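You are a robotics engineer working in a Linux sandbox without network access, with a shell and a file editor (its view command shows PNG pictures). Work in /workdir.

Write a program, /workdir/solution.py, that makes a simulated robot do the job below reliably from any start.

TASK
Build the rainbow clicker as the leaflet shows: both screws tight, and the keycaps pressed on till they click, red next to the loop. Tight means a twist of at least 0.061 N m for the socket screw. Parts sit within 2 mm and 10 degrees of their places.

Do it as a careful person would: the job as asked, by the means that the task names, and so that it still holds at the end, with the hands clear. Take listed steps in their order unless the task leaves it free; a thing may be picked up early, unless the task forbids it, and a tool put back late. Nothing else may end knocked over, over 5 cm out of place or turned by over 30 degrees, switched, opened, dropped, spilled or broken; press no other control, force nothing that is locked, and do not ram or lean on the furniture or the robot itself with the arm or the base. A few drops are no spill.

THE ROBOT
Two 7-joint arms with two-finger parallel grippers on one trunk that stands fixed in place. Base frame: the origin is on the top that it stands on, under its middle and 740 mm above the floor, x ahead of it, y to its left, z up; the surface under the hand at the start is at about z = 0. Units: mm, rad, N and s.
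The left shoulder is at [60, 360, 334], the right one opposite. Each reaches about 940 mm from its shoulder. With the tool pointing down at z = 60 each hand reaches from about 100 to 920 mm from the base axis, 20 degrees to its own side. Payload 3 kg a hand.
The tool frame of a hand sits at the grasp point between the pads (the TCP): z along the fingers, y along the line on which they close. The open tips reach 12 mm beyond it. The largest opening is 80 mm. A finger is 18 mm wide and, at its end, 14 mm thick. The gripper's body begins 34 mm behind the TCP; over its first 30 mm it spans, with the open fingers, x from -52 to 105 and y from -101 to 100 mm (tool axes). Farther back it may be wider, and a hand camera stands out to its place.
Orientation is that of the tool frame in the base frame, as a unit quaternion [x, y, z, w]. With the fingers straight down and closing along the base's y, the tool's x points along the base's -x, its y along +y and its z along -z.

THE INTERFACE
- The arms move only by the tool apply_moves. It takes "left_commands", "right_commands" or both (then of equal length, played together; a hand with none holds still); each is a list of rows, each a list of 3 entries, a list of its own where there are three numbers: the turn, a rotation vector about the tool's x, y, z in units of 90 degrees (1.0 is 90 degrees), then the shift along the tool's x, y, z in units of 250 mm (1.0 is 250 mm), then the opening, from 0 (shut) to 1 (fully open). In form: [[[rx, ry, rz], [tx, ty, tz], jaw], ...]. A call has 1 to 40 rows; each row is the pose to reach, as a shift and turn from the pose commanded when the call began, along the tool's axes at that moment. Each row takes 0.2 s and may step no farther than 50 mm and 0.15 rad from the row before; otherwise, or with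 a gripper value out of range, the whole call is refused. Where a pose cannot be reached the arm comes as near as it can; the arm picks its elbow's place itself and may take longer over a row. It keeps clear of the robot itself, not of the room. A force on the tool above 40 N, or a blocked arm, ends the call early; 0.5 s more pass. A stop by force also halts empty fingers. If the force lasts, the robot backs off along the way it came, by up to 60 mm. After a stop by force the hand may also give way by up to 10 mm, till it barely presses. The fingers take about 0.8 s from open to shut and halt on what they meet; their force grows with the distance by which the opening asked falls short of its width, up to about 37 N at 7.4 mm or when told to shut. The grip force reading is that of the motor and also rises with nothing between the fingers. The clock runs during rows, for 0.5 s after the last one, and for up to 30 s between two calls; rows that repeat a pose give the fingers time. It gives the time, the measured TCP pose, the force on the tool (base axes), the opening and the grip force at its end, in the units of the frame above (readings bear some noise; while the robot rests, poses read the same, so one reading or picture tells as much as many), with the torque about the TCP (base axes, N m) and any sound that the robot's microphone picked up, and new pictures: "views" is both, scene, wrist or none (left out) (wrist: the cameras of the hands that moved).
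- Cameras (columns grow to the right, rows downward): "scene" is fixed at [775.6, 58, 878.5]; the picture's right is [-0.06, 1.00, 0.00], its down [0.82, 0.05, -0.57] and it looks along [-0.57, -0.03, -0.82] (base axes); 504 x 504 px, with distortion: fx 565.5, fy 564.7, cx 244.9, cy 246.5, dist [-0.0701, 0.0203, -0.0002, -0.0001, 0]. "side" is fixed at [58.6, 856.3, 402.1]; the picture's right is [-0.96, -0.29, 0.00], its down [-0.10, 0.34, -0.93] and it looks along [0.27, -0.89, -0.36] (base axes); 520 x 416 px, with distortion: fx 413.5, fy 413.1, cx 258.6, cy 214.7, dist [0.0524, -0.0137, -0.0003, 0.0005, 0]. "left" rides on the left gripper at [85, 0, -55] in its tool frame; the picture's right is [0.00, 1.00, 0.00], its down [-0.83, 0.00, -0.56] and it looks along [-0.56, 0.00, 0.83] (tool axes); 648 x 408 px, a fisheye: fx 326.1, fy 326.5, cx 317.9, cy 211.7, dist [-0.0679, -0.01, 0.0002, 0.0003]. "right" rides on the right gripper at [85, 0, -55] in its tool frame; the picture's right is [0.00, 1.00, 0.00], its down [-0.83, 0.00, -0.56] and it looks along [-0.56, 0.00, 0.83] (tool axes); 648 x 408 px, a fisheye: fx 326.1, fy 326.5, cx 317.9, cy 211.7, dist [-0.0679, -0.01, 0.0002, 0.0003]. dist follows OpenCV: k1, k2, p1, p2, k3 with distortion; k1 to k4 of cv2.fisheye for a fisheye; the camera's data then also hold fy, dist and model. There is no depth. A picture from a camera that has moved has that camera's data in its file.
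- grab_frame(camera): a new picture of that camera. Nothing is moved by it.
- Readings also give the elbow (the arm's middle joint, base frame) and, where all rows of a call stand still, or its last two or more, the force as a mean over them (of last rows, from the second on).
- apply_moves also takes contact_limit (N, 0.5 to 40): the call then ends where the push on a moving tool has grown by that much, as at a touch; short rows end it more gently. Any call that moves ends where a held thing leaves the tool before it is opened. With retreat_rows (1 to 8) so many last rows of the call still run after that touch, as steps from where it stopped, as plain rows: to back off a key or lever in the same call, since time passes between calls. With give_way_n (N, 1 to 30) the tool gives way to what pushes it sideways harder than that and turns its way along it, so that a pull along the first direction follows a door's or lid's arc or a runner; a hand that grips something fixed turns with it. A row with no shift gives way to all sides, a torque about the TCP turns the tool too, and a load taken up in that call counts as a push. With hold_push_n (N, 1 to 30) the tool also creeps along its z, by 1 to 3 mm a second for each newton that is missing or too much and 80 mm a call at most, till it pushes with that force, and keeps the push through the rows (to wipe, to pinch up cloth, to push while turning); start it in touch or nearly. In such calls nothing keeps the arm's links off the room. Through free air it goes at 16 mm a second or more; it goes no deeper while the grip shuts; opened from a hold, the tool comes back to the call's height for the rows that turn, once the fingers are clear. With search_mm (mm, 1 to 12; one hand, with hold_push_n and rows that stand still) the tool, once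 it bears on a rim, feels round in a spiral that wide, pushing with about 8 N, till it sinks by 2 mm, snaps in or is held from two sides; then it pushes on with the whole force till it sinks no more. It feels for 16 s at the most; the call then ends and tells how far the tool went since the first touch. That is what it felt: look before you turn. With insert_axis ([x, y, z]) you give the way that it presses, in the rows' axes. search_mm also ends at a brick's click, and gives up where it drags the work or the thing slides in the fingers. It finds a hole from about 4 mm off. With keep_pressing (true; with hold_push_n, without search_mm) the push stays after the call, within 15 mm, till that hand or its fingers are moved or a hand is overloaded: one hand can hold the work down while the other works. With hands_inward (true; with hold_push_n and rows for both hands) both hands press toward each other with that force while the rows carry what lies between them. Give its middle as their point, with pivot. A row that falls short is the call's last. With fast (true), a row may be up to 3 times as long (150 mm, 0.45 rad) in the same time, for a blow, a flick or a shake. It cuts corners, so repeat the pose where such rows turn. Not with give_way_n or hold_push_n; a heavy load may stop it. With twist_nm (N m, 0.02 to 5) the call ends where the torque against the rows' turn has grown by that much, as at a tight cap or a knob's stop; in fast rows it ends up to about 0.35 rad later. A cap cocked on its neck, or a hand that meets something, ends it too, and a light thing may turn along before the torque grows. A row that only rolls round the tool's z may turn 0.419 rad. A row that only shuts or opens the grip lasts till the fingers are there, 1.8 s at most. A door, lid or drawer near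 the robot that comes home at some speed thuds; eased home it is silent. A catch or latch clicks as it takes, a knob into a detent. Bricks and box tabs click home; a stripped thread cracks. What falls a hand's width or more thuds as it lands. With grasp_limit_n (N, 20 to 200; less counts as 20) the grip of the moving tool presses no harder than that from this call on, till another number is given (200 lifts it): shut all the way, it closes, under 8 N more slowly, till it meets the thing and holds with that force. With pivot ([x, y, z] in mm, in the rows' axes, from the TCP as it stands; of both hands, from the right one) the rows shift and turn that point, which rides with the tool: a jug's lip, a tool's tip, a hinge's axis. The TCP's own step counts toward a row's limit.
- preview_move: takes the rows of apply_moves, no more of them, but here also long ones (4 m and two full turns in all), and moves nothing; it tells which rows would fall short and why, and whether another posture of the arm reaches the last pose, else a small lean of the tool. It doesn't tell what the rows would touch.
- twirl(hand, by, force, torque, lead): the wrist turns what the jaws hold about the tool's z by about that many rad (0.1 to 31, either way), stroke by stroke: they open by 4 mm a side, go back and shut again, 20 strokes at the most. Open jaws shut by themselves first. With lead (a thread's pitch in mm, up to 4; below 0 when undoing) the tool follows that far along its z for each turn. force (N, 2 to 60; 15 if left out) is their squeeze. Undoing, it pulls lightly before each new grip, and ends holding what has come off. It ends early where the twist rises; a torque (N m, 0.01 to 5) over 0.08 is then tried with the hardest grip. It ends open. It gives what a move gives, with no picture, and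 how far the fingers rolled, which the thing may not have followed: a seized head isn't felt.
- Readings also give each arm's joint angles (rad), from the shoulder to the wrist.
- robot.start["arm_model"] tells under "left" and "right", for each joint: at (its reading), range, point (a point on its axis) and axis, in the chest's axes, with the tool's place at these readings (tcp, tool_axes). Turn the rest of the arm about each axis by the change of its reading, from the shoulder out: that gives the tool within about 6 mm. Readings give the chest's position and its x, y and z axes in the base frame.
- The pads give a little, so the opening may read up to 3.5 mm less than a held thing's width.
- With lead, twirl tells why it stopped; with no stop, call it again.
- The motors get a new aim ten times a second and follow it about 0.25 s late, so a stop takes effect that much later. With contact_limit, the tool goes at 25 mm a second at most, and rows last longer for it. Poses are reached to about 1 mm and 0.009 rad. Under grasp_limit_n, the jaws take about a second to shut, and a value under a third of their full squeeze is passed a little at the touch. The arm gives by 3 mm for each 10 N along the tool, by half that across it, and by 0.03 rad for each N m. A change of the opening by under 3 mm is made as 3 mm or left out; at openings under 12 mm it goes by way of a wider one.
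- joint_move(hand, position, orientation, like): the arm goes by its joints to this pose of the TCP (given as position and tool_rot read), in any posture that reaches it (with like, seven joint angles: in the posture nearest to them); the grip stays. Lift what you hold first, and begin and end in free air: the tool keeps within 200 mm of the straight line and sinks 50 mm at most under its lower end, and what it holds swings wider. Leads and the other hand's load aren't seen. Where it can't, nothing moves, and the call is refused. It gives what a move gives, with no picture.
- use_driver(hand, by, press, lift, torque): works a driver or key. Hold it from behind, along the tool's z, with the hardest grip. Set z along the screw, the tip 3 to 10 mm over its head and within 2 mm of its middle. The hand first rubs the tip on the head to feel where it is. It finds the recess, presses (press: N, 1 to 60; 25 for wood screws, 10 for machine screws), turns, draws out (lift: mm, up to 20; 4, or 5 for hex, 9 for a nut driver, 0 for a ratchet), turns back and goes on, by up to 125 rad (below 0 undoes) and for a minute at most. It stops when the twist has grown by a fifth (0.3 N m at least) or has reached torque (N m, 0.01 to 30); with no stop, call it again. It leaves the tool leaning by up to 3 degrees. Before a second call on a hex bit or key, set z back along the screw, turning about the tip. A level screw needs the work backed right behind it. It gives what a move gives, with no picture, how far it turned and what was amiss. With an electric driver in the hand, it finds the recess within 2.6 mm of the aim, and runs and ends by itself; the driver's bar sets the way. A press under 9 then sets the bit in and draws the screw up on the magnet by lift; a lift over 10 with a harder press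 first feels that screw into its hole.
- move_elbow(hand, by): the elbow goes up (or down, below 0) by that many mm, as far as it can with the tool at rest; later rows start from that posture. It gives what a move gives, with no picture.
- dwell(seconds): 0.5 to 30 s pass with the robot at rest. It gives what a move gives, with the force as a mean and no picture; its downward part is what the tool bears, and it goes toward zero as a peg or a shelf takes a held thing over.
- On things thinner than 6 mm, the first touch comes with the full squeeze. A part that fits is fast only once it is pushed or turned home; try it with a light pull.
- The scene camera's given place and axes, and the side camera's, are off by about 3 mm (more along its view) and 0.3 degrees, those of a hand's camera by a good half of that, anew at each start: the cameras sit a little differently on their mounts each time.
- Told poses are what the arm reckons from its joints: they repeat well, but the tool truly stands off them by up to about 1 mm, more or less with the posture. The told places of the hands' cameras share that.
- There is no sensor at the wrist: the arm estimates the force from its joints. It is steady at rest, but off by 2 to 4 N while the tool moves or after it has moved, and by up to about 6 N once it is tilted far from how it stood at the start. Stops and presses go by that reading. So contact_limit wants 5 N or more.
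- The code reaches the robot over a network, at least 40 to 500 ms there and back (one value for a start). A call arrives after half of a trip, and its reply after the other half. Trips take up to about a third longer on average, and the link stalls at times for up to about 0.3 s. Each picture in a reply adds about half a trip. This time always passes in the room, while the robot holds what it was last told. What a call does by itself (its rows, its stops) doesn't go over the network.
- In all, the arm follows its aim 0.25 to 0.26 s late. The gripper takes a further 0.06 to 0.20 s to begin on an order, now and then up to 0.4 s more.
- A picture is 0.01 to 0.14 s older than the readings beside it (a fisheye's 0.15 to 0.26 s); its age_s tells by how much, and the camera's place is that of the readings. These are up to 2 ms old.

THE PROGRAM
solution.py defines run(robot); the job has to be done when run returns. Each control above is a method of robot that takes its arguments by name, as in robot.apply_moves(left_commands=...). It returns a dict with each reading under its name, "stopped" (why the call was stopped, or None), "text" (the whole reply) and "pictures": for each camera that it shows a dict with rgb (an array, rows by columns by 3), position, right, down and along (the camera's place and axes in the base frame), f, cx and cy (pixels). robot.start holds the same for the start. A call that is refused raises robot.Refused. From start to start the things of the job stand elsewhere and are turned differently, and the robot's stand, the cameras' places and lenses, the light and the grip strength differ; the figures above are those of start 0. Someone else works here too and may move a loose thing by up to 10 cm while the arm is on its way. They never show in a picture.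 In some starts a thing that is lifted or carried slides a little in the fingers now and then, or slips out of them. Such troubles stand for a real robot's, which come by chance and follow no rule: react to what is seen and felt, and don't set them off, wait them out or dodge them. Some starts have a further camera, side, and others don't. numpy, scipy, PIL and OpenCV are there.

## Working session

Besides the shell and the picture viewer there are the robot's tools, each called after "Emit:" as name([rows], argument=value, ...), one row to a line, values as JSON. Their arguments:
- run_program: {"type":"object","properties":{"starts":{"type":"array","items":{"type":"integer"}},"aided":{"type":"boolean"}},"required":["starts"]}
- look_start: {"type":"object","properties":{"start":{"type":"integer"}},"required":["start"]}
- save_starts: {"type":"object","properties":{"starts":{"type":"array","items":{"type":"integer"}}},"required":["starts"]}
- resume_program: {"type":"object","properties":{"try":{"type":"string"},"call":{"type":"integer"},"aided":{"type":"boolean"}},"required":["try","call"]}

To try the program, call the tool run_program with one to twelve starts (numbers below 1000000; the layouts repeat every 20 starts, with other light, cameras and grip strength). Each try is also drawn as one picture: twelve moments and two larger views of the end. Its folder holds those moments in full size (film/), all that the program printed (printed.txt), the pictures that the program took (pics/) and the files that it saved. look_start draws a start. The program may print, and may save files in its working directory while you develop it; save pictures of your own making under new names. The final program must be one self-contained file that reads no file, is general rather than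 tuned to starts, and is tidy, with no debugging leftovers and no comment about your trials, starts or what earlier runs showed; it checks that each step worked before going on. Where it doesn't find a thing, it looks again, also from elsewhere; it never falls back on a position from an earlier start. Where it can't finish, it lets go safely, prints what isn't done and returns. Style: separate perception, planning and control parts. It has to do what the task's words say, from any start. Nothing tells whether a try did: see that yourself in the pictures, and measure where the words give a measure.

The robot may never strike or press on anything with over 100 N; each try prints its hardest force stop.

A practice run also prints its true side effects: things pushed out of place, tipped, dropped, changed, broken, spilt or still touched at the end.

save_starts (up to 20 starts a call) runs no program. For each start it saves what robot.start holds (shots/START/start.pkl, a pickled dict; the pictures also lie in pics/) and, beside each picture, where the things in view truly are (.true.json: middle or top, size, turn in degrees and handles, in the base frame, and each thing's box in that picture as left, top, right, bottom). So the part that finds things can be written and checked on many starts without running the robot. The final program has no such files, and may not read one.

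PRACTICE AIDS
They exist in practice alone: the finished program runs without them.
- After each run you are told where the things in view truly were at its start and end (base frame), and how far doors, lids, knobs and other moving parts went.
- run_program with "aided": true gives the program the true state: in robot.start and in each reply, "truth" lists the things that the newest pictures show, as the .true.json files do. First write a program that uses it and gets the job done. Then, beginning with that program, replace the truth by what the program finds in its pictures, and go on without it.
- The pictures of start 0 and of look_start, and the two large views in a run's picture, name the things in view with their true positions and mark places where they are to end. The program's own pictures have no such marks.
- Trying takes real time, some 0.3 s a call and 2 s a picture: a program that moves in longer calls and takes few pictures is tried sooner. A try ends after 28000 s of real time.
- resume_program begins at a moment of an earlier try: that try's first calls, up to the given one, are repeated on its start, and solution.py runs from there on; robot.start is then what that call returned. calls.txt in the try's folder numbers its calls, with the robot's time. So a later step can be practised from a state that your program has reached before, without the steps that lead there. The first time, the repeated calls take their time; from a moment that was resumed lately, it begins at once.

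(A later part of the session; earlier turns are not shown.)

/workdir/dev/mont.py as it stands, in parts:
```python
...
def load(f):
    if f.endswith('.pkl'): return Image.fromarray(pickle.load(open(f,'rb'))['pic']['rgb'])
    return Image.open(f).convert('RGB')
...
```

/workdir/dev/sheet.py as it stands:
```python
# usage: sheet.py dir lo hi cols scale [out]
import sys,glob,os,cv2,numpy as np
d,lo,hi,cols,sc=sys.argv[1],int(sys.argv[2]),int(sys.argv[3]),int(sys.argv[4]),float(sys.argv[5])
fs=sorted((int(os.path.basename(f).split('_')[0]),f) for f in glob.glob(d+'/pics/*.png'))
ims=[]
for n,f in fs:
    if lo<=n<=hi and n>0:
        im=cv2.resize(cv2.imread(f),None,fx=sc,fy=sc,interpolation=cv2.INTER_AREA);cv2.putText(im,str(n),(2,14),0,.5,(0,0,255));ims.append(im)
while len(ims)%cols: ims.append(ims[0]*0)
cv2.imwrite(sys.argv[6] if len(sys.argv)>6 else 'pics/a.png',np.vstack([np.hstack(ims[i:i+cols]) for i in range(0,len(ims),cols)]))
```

```bash
cd /workdir && cat src/8_steps.py
```

```text
# ======================================================================================
# The job: taking parts and putting them down
# ======================================================================================

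# Where to try, in this order, round a place at which something does not go in.
PROBES = np.vstack([np.zeros(3), ring(1, 0, 4)[[0, 2, 1, 3]], ring(2, 0, 2), square(2, 0)])


class Handler(Scout):
    """Takes parts, measures how they sit in the fingers, and puts them down."""

    def __init__(self, robot):
        super().__init__(robot)
        self.fees = {kind: {(hand, kind.holds[0]): 0 for hand in HANDS} for kind in [*STOCK, DRIVER]}

    @property
    def loaded(self):
        """The arm that holds a part, if any."""
        return next((arm for arm in self.arms.values() if arm.load), None)

    def holds(self, kind):
        return self.loaded is not None and self.loaded.load.kind is kind

    def fetch(self, kind, tasks):
        """Takes a part in the hold that its tasks need, laying it down on the way if it lies badly."""
        fees = self.fees[kind] = self.handling.fees(kind, tasks)
        arm = self.loaded
        if arm:
            fee = self.handling.least_cost(tasks(arm.hand, arm.load))
            if arm.load.chances > 0 and fee < min(fees.values(), default=np.inf) + 50:
                return arm
            self.put_down(arm)
        if not fees:
            raise NoWay(f"neither hand can bring the {kind.name} to its place")
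        for _ in range(5):
            part = self.locate(kind)
            if self.seize(part) or (self.examine_neighbours(part) and self.seize(part)):
                part.chances = 2
                return self.loaded
            if part.ready and kind is DRIVER:
                raise NoWay(f"found no way to take the {kind.name}")
            if kind is TOP_PLATE:
                self.free_plate(part)
            else:
                self.shift(part)
        raise Setback(f"cannot get the {kind.name} to lie well")

    def seize(self, part):
        """Takes a part in its final hold, if it lies well for that."""
        grasps = self.handling.final_grasps(part, self.fees[part.kind]) if part.ready else []
        try:
            way = self.pilot.take(grasps, f"take the {part.kind.name}", 110 if part.kind in STOCK else np.inf)
        except NoWay:
            return False
        self.pick(part, *way)
        return True

    def shift(self, part):
        """Takes a part in any hold and puts it down where it lies better. If that is hard, makes room for it."""
        grasps, part.backing = self.handling.interim_grasps(part), 0.7 * part.backing
        others = {replace(option, cost=option.cost + 130): other for other in self.world.neighbours(part)
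                  if other.measured for option in itertools.islice(self.handling.interim_grasps(other), 10)}
        for _ in range(4):
            try:
                option, arm = self.pilot.take([*itertools.islice(grasps, 30), *others], f"get at the {part.kind.name}")
            except NoWay:
                continue
            self.pick(others.get(option, part), option, arm)
            return self.put_down(arm)
        if self.world.floor(part.place) > self.world.table and norm(from_base(part.place)) < 102:
            return self.shove_mat(part.place)
        self.drag_out(part)

    def drag_out(self, part):
        option, arm = self.pilot.take(self.handling.drags(part), f"get at the {part.kind.name}")
        _, start, end = option.poses
        self.handling.failures.append(start)
        arm.settle(start.shifted(UP * 2))
        arm.press(4)
        arm.nudge(end.p - start.p - 0.6 * UP, pace=2)
        arm.nudge(UP * 30)
        part.pose, part.flat = part.pose.shifted((end.p - start.p) / 2), False

    def free_plate(self, plate):
        """Lays a top plate that has fallen back on its rest. If the fingers have no room, pushes it into the open."""
        try:
            way = self.pilot.take(self.handling.edge_grasps(plate), "get at the top plate")
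        except NoWay:
            plate.pose = plate.pose.shifted(0.85 * self.push(self.handling.slides(plate), "the top plate"))
            return
        self.pick(plate, *way)
        self.put_down(self.loaded)

    def push(self, options, what):
        """Pushes something sideways with the shut fingertips; gives the way that they were sent."""
        option, arm = self.pilot.take(options, f"push {what}")
        _, start, end = option.poses
        arm.settle(start, tolerance=1)
        self.shaken = True
        arm.nudge(end.p - start.p, pace=3, contact_limit=22)
        arm.nudge(0.2 * (start.p - end.p))
        arm.nudge(UP * 35)
        return end.p - start.p

    def shove_mat(self, place):
        """Pushes a place on the mat away from an arm's base, once the parts in the mat's way are laid aside."""
        if self.loaded:
            self.put_down(self.loaded)
        for _ in range(7):
            part = next((part for kind in STOCK for part in self.world.loose(kind)
                         if self.world.beyond_mat(part.place, 45) and (part.backing > 0.6 or not part.measured)), None)
            if part and self.examine(part):
                self.shift(part)
        self.push(self.handling.shoves(place), "the mat")
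        self.find_case_again()
        self.shaken, self.first_views = False, self.survey(stray=False)

    def find_case_again(self):
        views, shape = [], clicker_shape(self.world.parts, self.world.surface)
        for looks, span in ((KIT_LOOKS[:3], 45), (KIT_LOOKS[3:], 110)):
            views += self.kit_views(self.pilot.active or "left", looks)
            if case := views and ridden_up(views, shape, self.world.case, span):
                self.reseat(case)
                raise Setback("the case had ridden up on its cradle")
            if case := views and fit_case(views, shape, self.world.case, span):
                return self.world.move_case(case)
        if not self.world.loose(TOP_PLATE):  # which may have fallen on the case and hide it
            raise Lost("cannot find the case")

    def reseat(self, case):
        """Takes the case by its raised end and slides it off the end stop, so that it drops back into the cradle."""
        if self.loaded:
            self.put_down(self.loaded)
        uphill = case.R[:, 0] * np.sign(case.R[2, 0])
        overlap = np.clip((case.p - self.world.kit.p) @ uphill, 6, 25)
        options = self.handling.touches(case.p + 82 * uphill - 6 * UP, HANDS, 56.0, quarters=(0, 2))
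        option, arm = self.pilot.take(options, "reseat the case")
        arm.settle(option.poses[1], tolerance=1)
        arm.grip(0.0)
        arm.nudge(-overlap * uphill * [1, 1, 0], pace=3)
        arm.press(10)
        arm.grip(56.0)
        arm.nudge(UP * 40)

    def pick(self, part, option, arm):
        kind, (above, grasp) = part.kind, option.poses
        view = arm.look()
        seen, score = refit([view], kind, part.pose)
        if view.sees(part.place) and score < 0:
            self.handling.failures.append(grasp)
            raise Setback(f"the {kind.name} is no longer where it was")
        if part.ready and grasp.R[2, 2] < -0.97 and kind not in (SCREW, DRIVER) and score > kind.convincing / 2:
            above, grasp, part.pose = (seen @ part.pose.inverse @ pose for pose in (above, grasp, part.pose))
        arm.move(above)
        arm.settle(grasp)
        if part.ready and arm.pose.p[2] > grasp.p[2] + 2.5:
            raise Bump(f"the fingers do not get down to the {kind.name}")
        if kind is SCREW and part.flat:
            arm.press(2.5)
            part.pose = part.pose.shifted(UP * np.clip(arm.lowest - self.world.floor(part.place), -1.5, 1.5))
            arm.nudge(0.5 * UP)
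        arm.grip(0.0)
        part.backing, part.measured, part.flat, part.chances = 2.0, False, False, 0
        if not 2.5 < arm.width < option.opening - 3:
            self.handling.failures.append(grasp)
            part.backing = self.trust(kind, part.place)
            self.dead_ends.append((kind, part.place))
            for neighbour in self.world.neighbours(part):
                neighbour.measured = False
            raise Setback(f"missed the {kind.name}")
        arm.load, part.held = part, squeezed(kind, arm.pose.inverse @ part.pose)
        arm.move(above, reach=10)
        if kind is DRIVER:  # its tip has to clear the holder however far it slides in the fingers
            arm.nudge(UP * 30, pace=10)

    def put_down(self, arm):
        """Frees a hand: the screwdriver goes back in its holder, the plate on its rest, the others on a free spot."""
        part = arm.load
        if part.kind is DRIVER:
            with suppress(NoWay, BadHold):
                return self.stow(arm)
        if part.kind is TOP_PLATE:
            options = self.handling.homings(arm.hand, part)
        else:
            options = self.handling.releases(arm.hand, part, round(arm.width), self.fees[part.kind])
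        option, _ = self.pilot.take(options, f"lay the {part.kind.name} down")
        arm.settle(option.poses[1].shifted(3 * UP), tolerance=1.5)
        arm.press(4)
        self.handling.failures.append(option.poses[1])
        self.let_go(arm)
        if part.kind in STOCK:
            self.wipe_off(arm, part)

    def wipe_off(self, arm, part):
        """Feels whether a part that was let go clings to a pad, and if so pushes it off on a screw stand."""
        for _ in range(3):
            arm.grip(0.0)
            if arm.width < 2.5:
                return
            options = [option for stand in self.world.kit(SCREW_STANDS + UP * 13)
                       for option in self.handling.touches(stand, [arm.hand], arm.width + 10)]
            option, _ = self.pilot.take(options, f"wipe the {part.kind.name} off")
            arm.settle(option.poses[1], tolerance=1)
            arm.press(11)
            part.pose, part.measured = part.kind.posed(arm.pose.p, np.eye(3)), False
            arm.nudge(UP * 35)

    def stow(self, arm):
        """Stands the screwdriver in its holder."""
        driver, holder = arm.load, self.world.holder
        option, _ = self.pilot.take(self.handling.homings(arm.hand, driver), "reach the holder")
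        view = arm.look()
        self.measure_hold(driver, [view])
        seen = align([view], HOLDER, sweep([view], HOLDER, holder, 9), LEVEL)
        if edge_share([view], HOLDER, seen) > 0.55 and agreement([view], HOLDER, seen)[0] > 0.1:
            holder = seen
        home = Pose(holder.p, option.poses[1].R @ driver.held.R)
        self.feel_in(arm, home.shifted(UP * 10) @ driver.held.inverse, depth=HOLDER_HEIGHT - 6, spread=1.5)
        arm.press(12)
        self.let_go(arm, rise=50)
        driver.pose, driver.flat = home, True

    def let_go(self, arm, rise=28.0):
        part, arm.load = arm.load, None
        part.pose, part.held = arm.pose @ part.held, None
        arm.grip(max(arm.width + 9, 16))
        arm.nudge(UP * rise)
        part.clicked, arm.clicked = arm.clicked and part.kind in CAPS, False
        return part

    def measure_hold(self, part, views):
        """Measures a held part in the last of some views, and rules it out of them all."""
        kind, pose = part.kind, fit_hold(views[-1], part.kind, part.held)
        if pose is None:
            raise BadHold(f"the {kind.name} has slid in the fingers")
        part.held = views[-1].tool.inverse @ pose
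        for view in views:
            view.cover(kind.boxes(view.tool @ part.held, 0.5))

    def feel_in(self, arm, tool, depth, spread):
        """Lowers the held part by `depth` into its seat, trying a little aside where it meets the rim."""
        mouth, width = tool.p[2] + depth, arm.width
        for offset in spread * PROBES:
            arm.settle(tool.shifted(tool.levelled().R @ offset + UP * (depth + 1.5)))
            for level in sorted({mouth - min(depth, 3), tool.p[2]}, reverse=True):
                arm.press(arm.pose.p[2] - level + 1)
                if arm.pose.p[2] > level + 1.4:
                    break
            else:
                return
            arm.nudge(UP * (mouth + 2 - arm.pose.p[2]))
            if arm.width < width - 3:
                raise BadHold(f"the {arm.load.kind.name} has slid in the fingers")
        self.handling.failures.append(tool)
        raise Bump(f"the {arm.load.kind.name} does not go in")

    def recover(self, setback):
        """Gets the hands off the table after a setback, and takes note of what they have lost or run into."""
        arm, bumped = self.loaded, isinstance(setback, Bump) and self.loop_side is not None
        if bumped or isinstance(setback, NoWay) and self.pilot:
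            self.handling.failures += self.pilot.latest[:2]
        if arm:
            arm.grip(0.0)
        if arm and arm.width < 2:
            part = self.let_go(arm, rise=15)
            part.pose = part.kind.standing(part.pose, self.world.floor(part.place))
            self.shaken |= part.kind is DRIVER
            return
        self.shaken |= bumped
        if arm:
            arm.nudge(UP * 15)
            if isinstance(setback, NoWay) and arm.load.chances > 0:
                self.handling.handicaps[arm.hand] += 100
            elif isinstance(setback, NoWay):
                with suppress(Setback):
                    self.pilot.retreat()
            arm.load.chances -= 2 if isinstance(setback, (BadHold, NoWay)) else 1
            return
        for arm in self.arms.values():
            if arm.pose.p[2] < 150:
                if arm.opening == 0:
                    arm.grip(max(arm.width + 8, 14))
                arm.nudge(UP * 30)
        if isinstance(setback, NoWay) and self.pilot:
            with suppress(Setback):
                self.pilot.park()


# ======================================================================================
# The job: the steps of the leaflet
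# ======================================================================================

# Heights above the top of the case.
SWITCH_SEAT, CAP_SEAT = -5.0, 11.0
LOOSE_SCREW, TIGHT_SCREW = -0.3, -4.5
SOCKET_DEPTH = 3.5
DRIVEN_TIP = TIGHT_SCREW + 16.8 - SOCKET_DEPTH
# The least twist that the arm can tell from its own friction, well above what makes a screw tight (N m).
FIRM_TWIST = 0.25


class Job(Handler):
    """Builds the clicker step by step, checking each step."""

    def measure_case(self, views):
        case = fit_case(views, clicker_shape(self.world.parts, self.world.surface), self.world.case)
        if case is None or apart(case, self.world.case) > 3:
            self.shaken = True
            raise Setback("the case is not where it was")
        self.world.move_case(case)

    def aim(self, arm, tasks, asides=(0,)):
        """Brings the held part over its task and measures both there; gives the tool's poses for the task."""
        part, hold = arm.load, arm.load.held
        option, _ = self.pilot.take(tasks(arm.hand, part), f"bring the {part.kind.name} to its place")
        seats = [self.world.case.inverse @ pose @ part.held for pose in option.poses[1:]]
        views = []
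        for aside in asides:
            if aside:
                arm.move(option.poses[0] @ Pose([0, aside, 0]))
            views.append(arm.look())
        self.measure_hold(part, views)
        if norm(part.held.p - hold.p) > 20:
            raise BadHold(f"the {part.kind.name} has swung in the fingers")
        self.measure_case(views)
        return [self.world.case @ seat @ part.held.inverse for seat in seats]

    def sits(self, views, kind, seat):
        """Whether the views show a part of this kind in a seat."""
        pose = self.world.case @ seat
        if kind is SCREW:
            return find_head(views, self.world.case, seat) is not None
        if kind is TOP_PLATE:
            seen, score = refit(views, kind, pose)
        else:
            shape = Shape(standing_out(kind, BASE, self.world.surface - seat.p[2]), pitch=kind.shape.pitch)
            seen = align(views, shape, pose, LEVEL)
            score = agreement(views, shape, seen)[0]
        if kind is SWITCH and not stem_shows(views, seen):
            return False
        return score > 0.7 * kind.convincing and norm(seen.p - pose.p) < 2

    def confirm(self, part, seat, views):
        """Checks by its click or by eye, from up to four sides, that a part sits in a seat, and takes note of it."""
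        while not (part.clicked or views and self.sits(views[-1:], part.kind, seat)):
            if len(views) == 4:
                return False
            views.append(self.view(self.handling.looks(part.place, views, [part]), f"the {part.kind.name}"))
        part.seat, part.pose = seat, self.world.case @ seat
        self.note(part.kind, [])
        return True

    def build_in(self, insert, seat, kind):
        """Puts a part in a seat. A small one that was lost over the seat may sit in it already."""
        for part in self.world.loose(kind) if kind in STOCK else ():
            over = not part.measured and norm((part.pose.p - self.world.case(seat.p))[:2]) < 8
            if over and self.confirm(part, seat, []):
                return
        arm = insert(kind, seat)
        if not self.confirm(self.let_go(arm), seat, [arm.look()]):
            raise Setback(f"the {kind.name} does not sit in its place")

    def make_way(self):
        """Slides the mat a little away from the robot if an arm's base leaves no room to turn a screw."""
        for x in SCREW_HOLES:
            for _ in range(5):
                fees = self.handling.fees(DRIVER, partial(self.handling.strokes, [x, 0, DRIVEN_TIP]))
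                place = self.world.case([x, 0, 0])
                if min(fees.values(), default=np.inf) < 110 or not any(self.handling.shoves(place)):
                    break
                try:
                    self.shove_mat(place)
                except NoWay as setback:
                    self.recover(setback)

    def insert_switch(self, kind, seat):
        """Sets a switch in its pocket. If it meets something, or none is found, one may have fallen in there."""
        tasks = partial(self.handling.placings, seat, 28)
        try:
            arm = self.fetch(kind, tasks)
            self.feel_in(arm, *self.aim(arm, tasks), depth=5, spread=1.2)
        except (Bump, Lost):
            self.note(kind, [(self.world.case(seat(kind.middle)), 4.0)])
            raise
        return arm

    def insert_plate(self, kind, seat):
        tasks = partial(self.handling.placings, seat, 26, fuss=45)
        arm = self.fetch(kind, tasks)
        tool, = self.aim(arm, tasks, (-45, 45))
        arm.move(tool.shifted(UP * 20))
        self.feel_in(arm, tool, depth=5, spread=1.2)
        return arm

    def insert_screw(self, kind, seat):
        """Sets a screw's tip in its hole in the plate, through which it drops when let go."""
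        tasks = partial(self.handling.placings, raised(seat, PLATE_SEAT), 12)
        arm = self.fetch(kind, tasks)
        tool, = self.aim(arm, tasks, (10,))
        arm.move(tool.shifted(UP * 12))
        self.feel_in(arm, tool.shifted(-UP * 3), depth=3, spread=0.7)
        return arm

    def insert_cap(self, kind, seat):
        """Sets a keycap on its stem, feeling for that if the cap stands high, and presses it down."""
        tasks = partial(self.handling.placings, seat, 24)
        arm = self.fetch(kind, tasks)
        tool, = self.aim(arm, tasks)
        arm.settle(tool.shifted(UP * 5))
        arm.press(5.5)
        if arm.pose.p[2] > tool.p[2] + 1.6 and not arm.clicked:
            arm.feel_round()
        arm.press_till_click()
        return arm

    def straighten(self, screw, lean):
        """Pinches the head of a screw that is caught aslant in its hole, so that it drops in."""
        options = [replace(option, cost=option.cost - 60 * abs(option.poses[0].R[:, 1] @ unit(lean)))
                   for option in self.handling.touches(screw.pose(UP * 12.5), HANDS, 22.0, np.arange(0, 4, 0.5))]
        option, arm = self.pilot.take(options, "straighten the screw")
        arm.settle(option.poses[1])
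        arm.grip(0.0)
        arm.grip(18.0)
        arm.nudge(UP * 25)

    def spot_head(self, screw, seat):
        """The pose of the head of a screw that stands in its hole; None if it has toppled or is not to be seen."""
        views = []
        while len(views) < 4:
            for _ in range(2):
                views.append(self.view(self.handling.looks(screw.place, views, [screw]), "the screw"))
            self.measure_case(views[-2:])
            if head := find_head(views[-2:], self.world.case, seat):
                return None if shank_shows(views[-2:], self.world.case, head) else head
        return None

    def fit_screw(self, x):
        """Sets a screw in its hole, unless one is there, and sees to it that it stands straight."""
        seat = Pose([x, 0, LOOSE_SCREW])
        if not self.world.seated(SCREW, x):
            self.build_in(self.insert_screw, seat, SCREW)
        screw, = self.world.seated(SCREW, x)
        for pinches in range(6):
            head = self.spot_head(screw, seat)
            if head is None:
                break
            lean = (head.p - self.world.case(seat.p)) * [1, 1, 0]
            if norm(lean) < 2.2:
                screw.measured = True
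                return
            if pinches < 5:
                self.straighten(screw, lean)
        screw.seat, screw.measured = None, True
        raise Setback("the screw does not stand in its hole")

    def measure_tip(self, arm, tool, spot):
        """Sets the driver's tip down on a spot of the plate to feel its height, then measures it there by eye."""
        driver = arm.load
        arm.settle(tool.shifted(spot + UP * 9 - tool(driver.held.p)), tolerance=2)
        for _ in range(3):
            height = arm.pose.p[2]
            arm.press(6.5)
            if height - arm.pose.p[2] < 5:
                break
        tip = along_sight(arm.pose(driver.held.p), arm.pose(CAMERA_PLACE), spot[2])
        driver.held = swung(driver.held, arm.pose.inverse(tip))
        arm.nudge(UP * 3.5)
        view = arm.look()
        driver.held = swung(driver.held, view.tool.inverse(fit_tip(view, view.tool @ driver.held)))
        view.cover(DRIVER.boxes(view.tool @ driver.held, 0.5))
        arm.nudge(UP * 13)
        self.measure_case([view])

    def stroke(self, arm, start, angle):
        """Sets the driver in, turns it and comes back. Gives the tip's height and whether the screw stood firm."""
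        tip = arm.load.held.p
        arm.settle(start, tolerance=0.4)
        arm.nudge(-UP * 7, pace=2.5)
        if start.p[2] - arm.pose.p[2] > 6.6:
            raise Setback("the key misses the screw")
        firm = (arm.spin(tip, strides(0, angle, 0.28), twist_nm=FIRM_TWIST)
                and arm.spin(tip, strides(0, 0.5, 0.1), twist_nm=FIRM_TWIST))
        height = self.world.case.inverse(arm.pose(tip))[2]
        # A key that is wedged in its socket lifts the work with it; a wiggle lets that drop.
        back = [0, 0] + firm * [-0.06, -0.12, -0.18, -0.09, 0, 0.06, 0.12, 0]
        back += list(strides(0, -arm.turned_from(start), 0.42))
        arm.spin(tip, back, rises=np.minimum(3.5 * np.arange(1, len(back) + 1), 7))
        return height, firm

    def tighten(self, x):
        """Turns a screw till it is down and has stood firm against two strokes."""
        tasks = partial(self.handling.strokes, [x, 0, DRIVEN_TIP])
        if self.loaded and self.loaded.load.chances <= 0:
            self.put_down(self.loaded)
        if not any(part.measured for part in self.world.seated(SCREW, x)) and not self.holds(DRIVER):
            self.fit_screw(x)
        screw, = self.world.seated(SCREW, x)
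        arm = self.fetch(DRIVER, tasks)
        screw.measured = False
        poses = self.aim(arm, tasks)
        sixths, socket = len(poses) - 1, self.world.case.inverse @ poses[0] @ arm.load.held
        self.measure_tip(arm, poses[0], self.world.case([x - 13 * np.sign(x), 0, PLATE_SEAT]))
        tool = self.world.case @ socket @ arm.load.held.inverse
        arm.move(tool.shifted(UP * 14))
        lowest, firm, misses, swivel = [DRIVEN_TIP + LOOSE_SCREW - TIGHT_SCREW], 0, 0, self.pilot.swivel
        while firm < 2:
            self.pilot.mind_elbow(swivel + 20)
            start = tool.shifted(0.8 * PROBES[misses % 5] + UP * (lowest[-1] + 5 - DRIVEN_TIP))
            height, stood = self.stroke(arm, start, stroke_angle(sixths))
            misses += height > lowest[-1] + 1.5
            lowest.append(np.clip(height, DRIVEN_TIP, lowest[-1]))
            firm += stood and height < DRIVEN_TIP + 2.5
            if firm < 2 and len(lowest) > 28 // sixths and lowest[-28 // sixths] - lowest[-1] < 0.3:
                self.handling.failures.append(tool)
                raise Setback("the screw does not turn")
        screw.seat = Pose([x, 0, TIGHT_SCREW])
        arm.load.chances = 2
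        arm.nudge(UP * 20)

    def return_driver(self):
        if self.loaded:
            self.put_down(self.loaded)
        for _ in range(3):
            driver = self.locate(DRIVER)
            if driver.ready:
                return
            self.shift(driver)
        raise Setback("the screwdriver does not stay in its holder")

    def fit_cap(self, kind):
        """Presses a keycap on; if it has not clicked while it was held, once more with the fingertips."""
        if not self.world.seated(kind):
            self.build_in(self.insert_cap, Pose([-self.loop_side * POCKETS[CAPS.index(kind)], 0, CAP_SEAT]), kind)
        cap, = self.world.seated(kind)
        if not cap.clicked:
            top = cap.pose(2 * kind.middle)
            option, arm = self.pilot.take(self.handling.touches(top, HANDS, 4.0), f"press the {kind.name}")
            arm.settle(option.poses[1].shifted(UP * 4), tolerance=1)
            arm.press(4)
            arm.press_till_click()
            arm.nudge(UP * 25)
            cap.clicked, arm.clicked = arm.clicked, False
        if not cap.clicked:
            cap.seat, cap.measured, cap.flat = None, True, True
            raise Setback(f"the {kind.name} does not click")

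    def steps(self):
        yield "finding the kit", self.learn_table
        yield "making room for the screwdriver", self.make_way
        for number, x in enumerate(POCKETS, 1):
            yield f"switch {number}", partial(self.build_in, self.insert_switch, Pose([x, 0, SWITCH_SEAT]), SWITCH)
        yield "the top plate", partial(self.build_in, self.insert_plate, Pose(UP * PLATE_SEAT), TOP_PLATE)
        for number, x in enumerate(SCREW_HOLES, 1):
            yield f"screw {number}", partial(self.fit_screw, x)
        for number, x in enumerate(SCREW_HOLES, 1):
            yield f"tightening screw {number}", partial(self.tighten, x)
        yield "putting the screwdriver back", self.return_driver
        for kind in CAPS:
            yield f"the {kind.name}", partial(self.fit_cap, kind)
        yield "checking that the screwdriver still stands", self.return_driver

    def attempt(self, step, patience=14):
        """Does a step, trying anew after each setback as long as the patience lasts."""
        if self.handling:
            self.handling.handicaps = dict.fromkeys(HANDS, 0)
        while True:
            try:
                if self.shaken:
                    self.find_case_again()
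                    self.shaken = False
                return step()
            except Setback as setback:
                self.recover(setback)
                patience -= setback.weight
                if patience <= 0:
                    raise

    def withdraw(self):
        """Puts down whatever is still held and takes the hands clear."""
        if self.loaded:
            self.put_down(self.loaded)
        if self.pilot:
            self.pilot.park()

    def abandon(self):
        """Lowers whatever is still held till it touches something, and lets go of it there."""
        arm = self.loaded
        if arm:
            lowest = min(arm.lowest, (arm.pose @ arm.load.held)(arm.load.kind.corners)[:, 2].min())
            arm.nudge(UP * (self.world.table - lowest), pace=15, contact_limit=7)
            self.let_go(arm, rise=80)

    def build(self):
        steps = list(self.steps())
        try:
            while steps:
                self.attempt(steps[0][1])
                steps.pop(0)
            print("The clicker is built.")
        except Setback as setback:
            print(f"Gave up: {setback}. Not done: {', '.join(name for name, _ in steps)}.")
        try:
            self.shaken = False
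            self.attempt(self.withdraw, patience=6)
        except Setback as setback:
            print(f"The hands are not parked: {setback}.")
            self.abandon()


def run(robot):
    Job(robot).build()
```

```bash
cd /workdir && python dev/sheet.py runs/068_start360 251 392 5 0.5
```

```text
(no output)
```

View /workdir/pics/a.png

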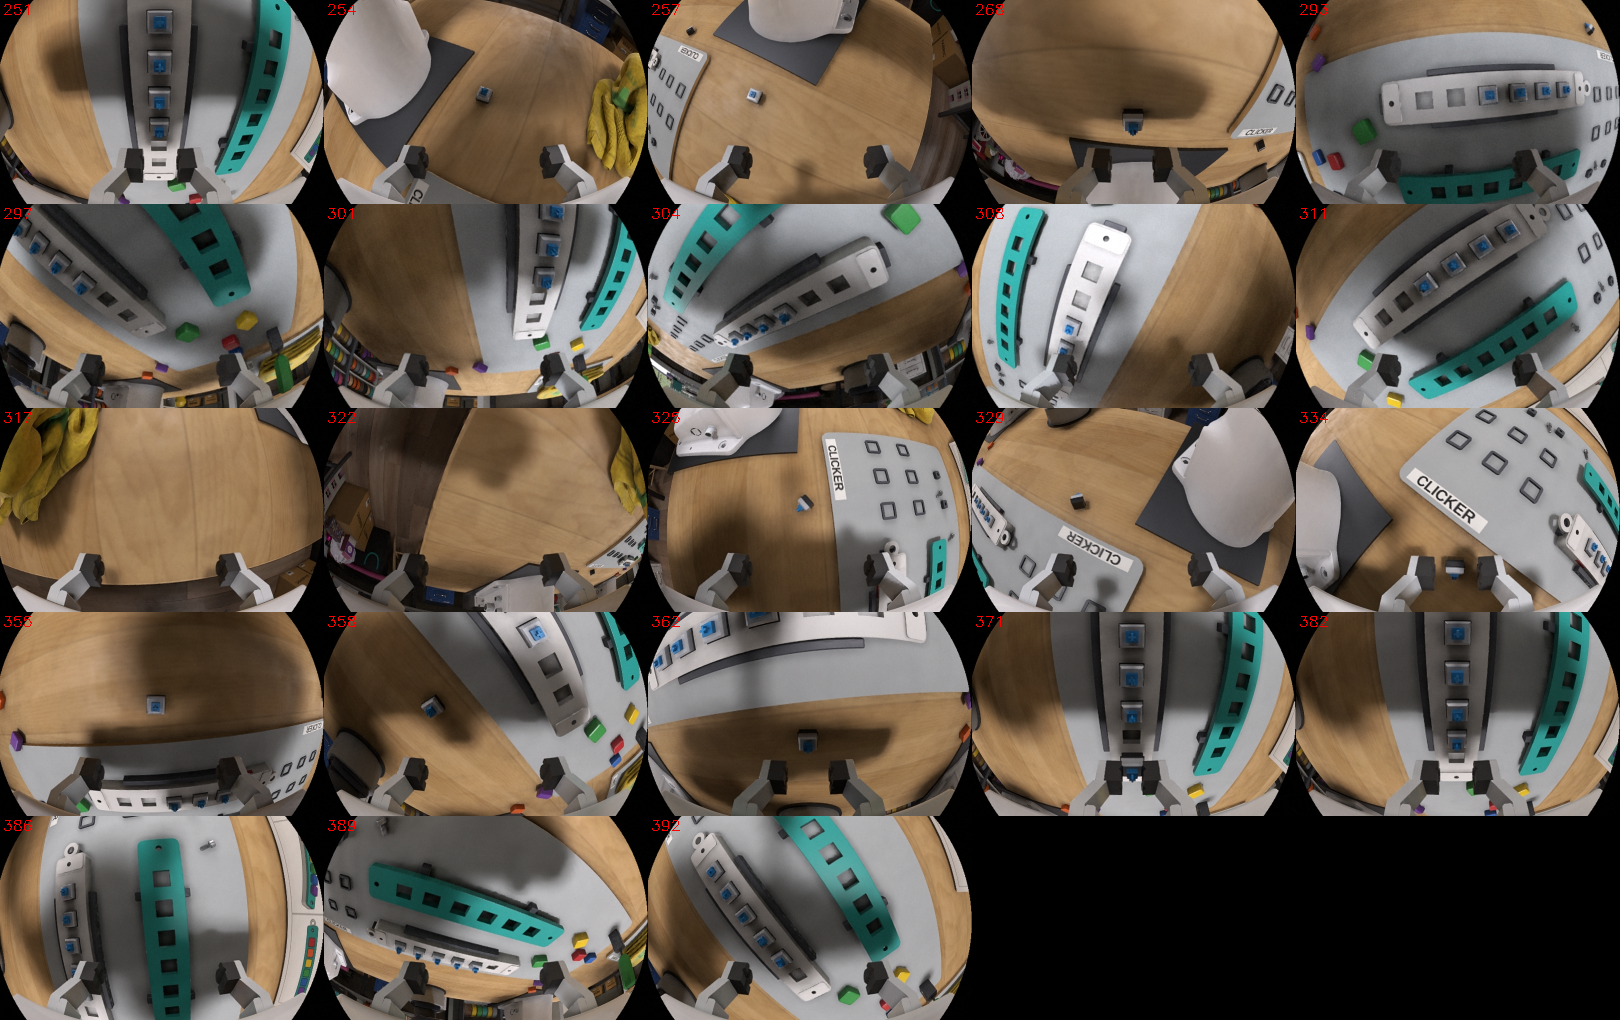

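```bash
cd /workdir && python - <<'E'
import json,glob
L=[l.split() for l in open('runs/068_start360/calls.txt')]
k=0
for l in L:
    if 'preview' not in l[3]: k+=1
    if 255<=k<=324 and 'preview' not in l[3]: print(k,' '.join(l),end=' | ')
print()
for n in (251,254,257,268,293,297,317,322):
    f=glob.glob(f'runs/068_start360/pics/{n}_*.json')[0]; j=json.load(open(f)); print(f,j['position'],j['right'],j['along'])
E
cat src/6_control.py
```

```text
255 310 574.5 s apply_moves | 256 312 577.9 s apply_moves | 257 313 578.9 s apply_moves | 258 315 581.7 s apply_moves | 259 316 582.7 s apply_moves | 260 317 584.0 s apply_moves | 261 318 586.5 s apply_moves | 262 319 587.5 s apply_moves | 263 320 588.6 s apply_moves | 264 321 589.8 s apply_moves | 265 322 591.3 s apply_moves | 266 324 597.2 s apply_moves | 267 325 598.3 s apply_moves | 268 326 601.2 s apply_moves | 269 327 602.3 s apply_moves | 270 328 603.4 s apply_moves | 271 329 604.5 s apply_moves | 272 330 605.5 s apply_moves | 273 331 607.2 s apply_moves | 274 332 608.5 s apply_moves | 275 333 609.7 s apply_moves | 276 334 611.4 s apply_moves | 277 335 612.4 s apply_moves | 278 336 614.8 s move_elbow | 279 338 617.5 s apply_moves | 280 339 618.5 s apply_moves | 281 341 621.5 s apply_moves | 282 342 622.5 s apply_moves | 283 344 627.6 s apply_moves | 284 345 628.7 s apply_moves | 285 347 631.7 s apply_moves | 286 348 632.7 s apply_moves | 287 350 639.4 s apply_moves | 288 351 640.4 s apply_moves | 289 352 642.8 s move_elbow | 290 354 646.1 s apply_moves | 291 355 647.1 s apply_moves | 292 357 650.6 s apply_moves | 293 358 651.7 s apply_moves | 294 360 654.3 s apply_moves | 295 361 655.3 s apply_moves | 296 363 660.6 s apply_moves | 297 364 661.7 s apply_moves | 298 366 666.2 s apply_moves | 299 367 668.8 s apply_moves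 | 300 368 669.9 s apply_moves | 301 370 676.8 s apply_moves | 302 371 678.6 s apply_moves | 303 372 679.7 s apply_moves | 304 373 681.9 s move_elbow | 305 375 687.2 s apply_moves | 306 376 688.3 s apply_moves | 307 378 694.4 s apply_moves | 308 379 695.4 s apply_moves | 309 381 697.6 s apply_moves | 310 382 698.7 s apply_moves | 311 384 700.9 s apply_moves | 312 385 702.0 s apply_moves | 313 387 704.2 s apply_moves | 314 388 705.2 s apply_moves | 315 390 709.6 s apply_moves | 316 391 715.7 s joint_move | 317 393 718.6 s apply_moves | 318 394 720.5 s apply_moves | 319 396 722.7 s apply_moves | 320 397 723.8 s apply_moves | 321 399 726.1 s apply_moves | 322 400 727.1 s apply_moves | 323 402 729.3 s apply_moves | 324 403 730.4 s apply_moves | 
runs/068_start360/pics/251_left.json [265.6, 100.7, 117.9] [0.9957, 0.0922, 0.0058] [0.0565, -0.558, -0.828]
runs/068_start360/pics/254_left.json [248.2, 318.5, 162.5] [0.8663, 0.4996, -0.0054] [-0.2212, 0.3738, -0.9008]
runs/068_start360/pics/257_left.json [210.7, 470.1, 179.5] [-0.5022, 0.8647, -0.0025] [-0.1578, -0.0944, -0.983]
runs/068_start360/pics/268_left.json [298.6, 412.5, 76.1] [0.175, -0.9846, -0.005] [-0.715, -0.1235, -0.6882]
runs/068_start360/pics/293_right.json [276.4, -8.5, 152.1] [-0.0008, 1.0, -0.0016] [0.0759, -0.0015, -0.9971]
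runs/068_start360/pics/297_right.json [361.9, 45.2, 115.1] [0.8681, -0.4963, -0.0017] [-0.3765, -0.6562, -0.6539]
runs/068_start360/pics/317_left.json [274.8, 549.5, 136.1] [-1.0, -0.0058, 0.0004] [-0.0008, 0.0766, -0.9971]
runs/068_start360/pics/322_left.json [331.6, 639.4, 97.9] [0.5035, -0.8639, 0.0071] [-0.6518, -0.3853, -0.6533]
# ======================================================================================
# Control
# ======================================================================================

class Setback(Exception):
    """A step did not work out; it may when tried anew."""
    weight = 1  # how much of the patience for a step it uses up


class Lost(Setback):
    """A part is nowhere to be seen."""
    weight = 5


class NoWay(Setback):
    """The arms cannot get to a pose."""
    weight = 2


class Bump(Setback):
    """An arm has met something on its way."""


class BadHold(Setback):
    """A part does not sit in the fingers as it should."""


class Arm:
    """Commands to one arm, and its newest readings."""

    def __init__(self, robot, hand):
        self.robot, self.hand, self.reply = robot, hand, robot.start
        self.opening = min(80.0, self.width)
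        self.load = None
        self.clicked = False  # whether a keycap was heard to click since this was last reset
        self.mount, self.gains = np.zeros(6), np.ones(3, np.float32)

    def reading(self, name):
        return np.array(self.reply[f"{self.hand}_{name}"], float)

    @property
    def pose(self):
        return Pose(self.reading("position"), Rotation.from_quat(self.reading("tool_rot")).as_matrix())

    @property
    def joints(self):
        return self.reading("joint angles")

    @property
    def width(self):
        return float(self.reading("grip_width"))

    @property
    def lowest(self):
        """The height of the fingers' lowest corner."""
        return min(box.points()[:, 2].min() for box in finger_boxes(self.pose, self.width))

    def rows(self, steps):
        """Poses in the frame of the pose last commanded, as rows whose turns run on without a jump."""
        rows, last = [], np.zeros(3)
        for step in steps:
            vector = turn_vector(step.R)
            last = min((vector + k * 2 * np.pi * unit(vector) for k in (0, -1, 1)), key=lambda v: norm(v - last))
            rows.append([(last / (90 * DEG)).tolist(), (step.p / 250).tolist(), self.opening / 80])
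        return {f"{self.hand}_commands": rows}

    def play(self, steps, **options):
        try:
            self.reply = self.robot.apply_moves(**self.rows(steps), **options)
        except self.robot.Refused as refusal:
            raise NoWay(f"the robot refused a move: {refusal}") from None
        self.clicked |= any(sound in str(self.reply.get("heard")) for sound in ("snap", "click"))
        return self.reply["stopped"]

    def run(self, poses, **options):
        """Goes through close poses in free air."""
        origin = self.pose
        while poses:
            steps = [origin.inverse @ pose for pose in poses[:40]]
            steps = list(itertools.takewhile(lambda step: norm(turn_vector(step.R)) < 3, steps))
            stopped = self.play(steps, **options)
            if stopped:
                raise (NoWay if "robot's body" in stopped else Bump)(f"the {self.hand} arm was stopped: {stopped}")
            origin, poses = poses[len(steps) - 1], poses[len(steps):]
        miss = self.pose.twist_to(origin)
        if norm(miss[:3]) > 8 or norm(miss[3:]) > 0.08:
            raise NoWay(f"the {self.hand} arm fell short")

    def follow(self, legs):
        """Goes along legs, resting at the corners; an empty hand turns twice as fast."""
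        poses = []
        for leg in legs:
            brisk = self.load is None and norm(leg[-1].p - leg[0].p) < 25 * len(leg)
            poses += poses[-1:] + (leg[::-2][::-1] if brisk else leg)
        self.run(poses, fast=self.load is None)

    def move(self, target, reach=45.0):
        self.run(between(self.pose, target, reach=reach))

    def settle(self, target, tolerance=0.3):
        """Goes to a pose, slowly at the end, and takes out what friction leaves of the error at the load's tip.

        A tool that comes down on something stays there.
        """
        way, tip, commanded = target.p - self.pose.p, self.load.held.p if self.load else np.zeros(3), target.p[2]
        near = target.shifted(-way * min(1, 3.9 / (norm(way) + 1e-9)))
        self.run(between(self.pose, near, reach=5) + between(near, target, reach=1.4), contact_limit=22)
        for _ in range(4):
            if self.pose.p[2] > commanded + 2.2 and self.reading("contact_force")[2] > 6:
                return self.ease(commanded)
            miss, skew = target(tip) - self.pose(tip), self.pose.twist_to(target)[3:]
            skew *= np.abs(skew) > 0.012
            if np.abs(miss * [1, 1, 0.6]).max() <= tolerance and not skew.any():
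                return
            commanded += 0.7 * miss[2]
            if self.play([Pose(tip).nudged(0.7 * np.r_[miss @ self.pose.R, skew]) @ Pose(-tip)]):
                return

    def nudge(self, shift, pace=8.0, **options):
        """Shifts the commanded pose, whatever the tool bears on."""
        count = int(norm(shift) / pace) + 1
        return self.play([Pose(shift @ self.pose.R * k / count) for k in range(1, count + 1)], **options)

    def press(self, depth):
        """Pushes down lightly by that much and takes back what the tool did not go."""
        goal = self.pose.p[2] - depth
        if not self.nudge(-UP * depth, pace=max(1.5, depth / 12), contact_limit=20):
            self.ease(goal)
        if self.load and self.width < 2:
            raise Setback(f"the {self.load.kind.name} has slipped out of the fingers")

    def ease(self, commanded):
        """Takes the load off a tool that was sent down to a height and did not get there."""
        stuck = self.pose.p[2] - commanded
        if stuck > 0.9:
            self.nudge(UP * (stuck - 0.6), pace=4.0)

    def feel_round(self):
        """Bears down lightly and circles till the load sinks off the rim that it stands on."""
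        self.play([BASE] * 2, hold_push_n=8, search_mm=2.5, insert_axis=(-UP @ self.pose.R).tolist())

    def press_till_click(self):
        """Pushes down harder and harder, up to about 35 N."""
        commanded = self.pose.p[2]
        for step in (3, 2, 2, 2, 1.5, 1.5, 1.5, 1.5):
            if self.clicked or norm(self.reading("contact_force")) > 32:
                break
            commanded -= step
            if self.nudge(-UP * step, pace=1.5):
                return
        self.ease(commanded)

    def spin(self, tip, angles, rises=0.0, **options):
        """Turns the tool clockwise about the upright line through a point of its frame, a row to each angle."""
        down, rows = -UP @ self.pose.R, np.broadcast(angles, rises)
        steps = [Pose(tip - down * rise, turn(down * angle)) @ Pose(-tip) for angle, rise in rows]
        stopped = self.play(steps, fast=True, **options)
        if stopped and "torque" not in stopped:
            raise Bump(f"the {self.hand} arm was stopped: {stopped}")
        return bool(stopped)

    def turned_from(self, pose):
        """How far the tool is turned clockwise from a pose, as seen from above."""
        return (pose.yaw - self.pose.yaw + 0.5) % (2 * np.pi) - 0.5

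    def change_posture(self, target, posture):
        try:
            self.reply = self.robot.joint_move(hand=self.hand, position=target.p.tolist(), like=posture.tolist(),
                                               orientation=Rotation.from_matrix(target.R).as_quat().tolist())
        except self.robot.Refused:
            return False
        if self.reply["stopped"]:
            raise Bump(f"the {self.hand} arm was stopped: {self.reply['stopped']}")
        return True

    def raise_elbow(self):
        with suppress(self.robot.Refused):
            self.reply = self.robot.move_elbow(hand=self.hand, by=150)

    def can_pass(self, poses):
        """Asks the robot whether its own joints and links let the tool through these poses."""
        origin = self.pose.inverse
        steps = [origin @ pose for pose in poses[::-(len(poses) // 20 + 1)][::-1]]
        try:
            reply = self.robot.preview_move(**self.rows(steps))
        except self.robot.Refused:
            return False
        return f"{self.hand} hand would fall short" not in reply

    def grip(self, opening):
        self.opening = opening
        self.play([BASE])

    def look(self):
        self.play([BASE], views="wrist")
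        return self.corrected(View(self.reply["pictures"][self.hand], self.hand, self.pose, self.width))

    def corrected(self, view):
        view.correct(self.mount, self.gains)
        return view


class Pilot:
    """Takes the arms to where the planner's options begin, one arm at a time."""

    def __init__(self, arms, planner, active):
        self.arms, self.planner, self.active = arms, planner, active
        self.latest = []  # the poses of the option last set out for
        self.trail = []  # where the active arm has stopped since it was parked

    def effort(self, option):
        arm, goal = self.arms[option.hand], option.poses[0]
        twist = arm.pose.twist_to(goal)
        return (option.cost + 2 * norm(twist[3:]) + 0.005 * norm(twist[:3])
                + 0.11 * max(0, -SIDE[option.hand] * goal.p[1]) + 10 * (self.active == OTHER[option.hand]))

    @property
    def swivel(self):
        """How far the elbow of the arm that is out has swung aside."""
        return self.planner.chains[self.active].swivel(self.arms[self.active].joints) if self.active else 0.0

    def mind_elbow(self, most_swivel=150):
        if self.swivel > most_swivel:
            self.arms[self.active].raise_elbow()

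    def take(self, options, what, limit=np.inf):
        """Goes to the first pose of the best option that can be reached; gives that option and its arm."""
        self.mind_elbow()
        order = itertools.count()
        queue = sorted((self.effort(option), next(order), option, None, False)
                       for option in options if self.arms[OTHER[option.hand]].load is None)
        while queue and queue[0][0] < limit:
            cost, _, option, posture, anew = heapq.heappop(queue)
            if posture is None:
                for posture, anew in itertools.product(self.planner.postures(option.hand, option.poses), (0, 1)):
                    extra = self.planner.chains[option.hand].strain(posture) + 12 * anew
                    heapq.heappush(queue, (cost + extra, next(order), option, posture, anew))
                continue
            with suppress(NoWay):
                self.latest = option.poses
                if (not anew or self.change_posture(option, posture)) and self.travel(option, posture):
                    self.trail.append(option.poses[0])
                    return option, self.arms[option.hand]
        raise NoWay(f"found no way to {what}")

    def clear_fingers(self, arm, opening):
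        """Raises an empty hand till its fingers are free to move to another opening."""
        room = self.planner.room(arm.hand)
        bodies = [hand_body(round(width)) for width in np.linspace(arm.width, opening, 4)]
        for rise in range(0, 121, 15):
            if all(room.gap(body, arm.pose.shifted(UP * rise), 3) >= 3 for body in bodies):
                return rise and arm.nudge(UP * rise, pace=15)

    def plans(self, finder, option, posture):
        arm = self.arms[option.hand]
        if arm.load:
            body = hand_body(arm.width, arm.load.kind, arm.load.held)
        else:
            body = hand_body(option.opening or arm.opening)
            self.clear_fingers(arm, option.opening or arm.opening)
        for route in finder(option, posture, arm.pose, arm.joints, body):
            if self.active == OTHER[option.hand]:
                self.park()
            yield route

    def set_out(self, arm, option, route):
        self.active = option.hand
        if arm.load is None:
            arm.opening = option.opening or arm.opening
        arm.follow(route.legs)
        return all(self.assume(arm, posture) for posture in route.postures)

    def travel(self, option, posture):
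        arm = self.arms[option.hand]
        for route in itertools.islice(self.plans(self.planner.routes, option, posture), 3):
            if arm.can_pass(sum(route.legs, []) + self.planner.onward(option.poses)):
                return self.set_out(arm, option, route)
        return False

    def change_posture(self, option, posture):
        arm = self.arms[option.hand]
        for route in self.plans(self.planner.changes, option, posture):
            if norm(arm.pose.p - route.legs[-1][-1].p) < 10 or arm.can_pass(sum(route.legs, [])):
                return self.set_out(arm, option, route)
        return False

    def assume(self, arm, posture):
        """Takes an arm to a posture in short moves of its joints, and in still shorter ones if the robot refuses."""
        chain = self.planner.chains[arm.hand]
        for stride in (0.7, 0.35, 0.17):
            change = np.abs(posture - arm.joints)
            count = int(max(*change[:6], change[6] / 2) / stride) + (change.max() > 0.08)
            if all(arm.change_posture(chain.forward(step)[0], step)
                   for step in np.linspace(arm.joints, posture, count + 1)[1:]):
                return True
        return False

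    def retreat(self):
        """Takes the arm that is out one stop back along the way that it came."""
        self.trail, stops = self.trail[:-2], self.trail[-2:-1]
        self.take([Option(0, self.active, [pose]) for pose in stops], "go back")

    def park(self):
        """Takes the arm that is out back to its side and usual posture, if need be by the way that it came."""
        if self.active is None:
            return
        arm, target, usual = self.arms[self.active], parking(self.active), self.planner.usual[self.active]
        stops = [Option(200 * index, arm.hand, [pose]) for index, pose in enumerate([target, *self.trail[-5:-1]])]
        while stops:
            try:
                stops = stops[:stops.index(self.take(stops, "park")[0])]
            except NoWay:
                raise Setback(f"the {arm.hand} arm cannot get out of the way") from None
        if np.abs(arm.joints - usual).max() > 0.3:
            arm.change_posture(target, usual)
        self.active, self.trail = None, []
```

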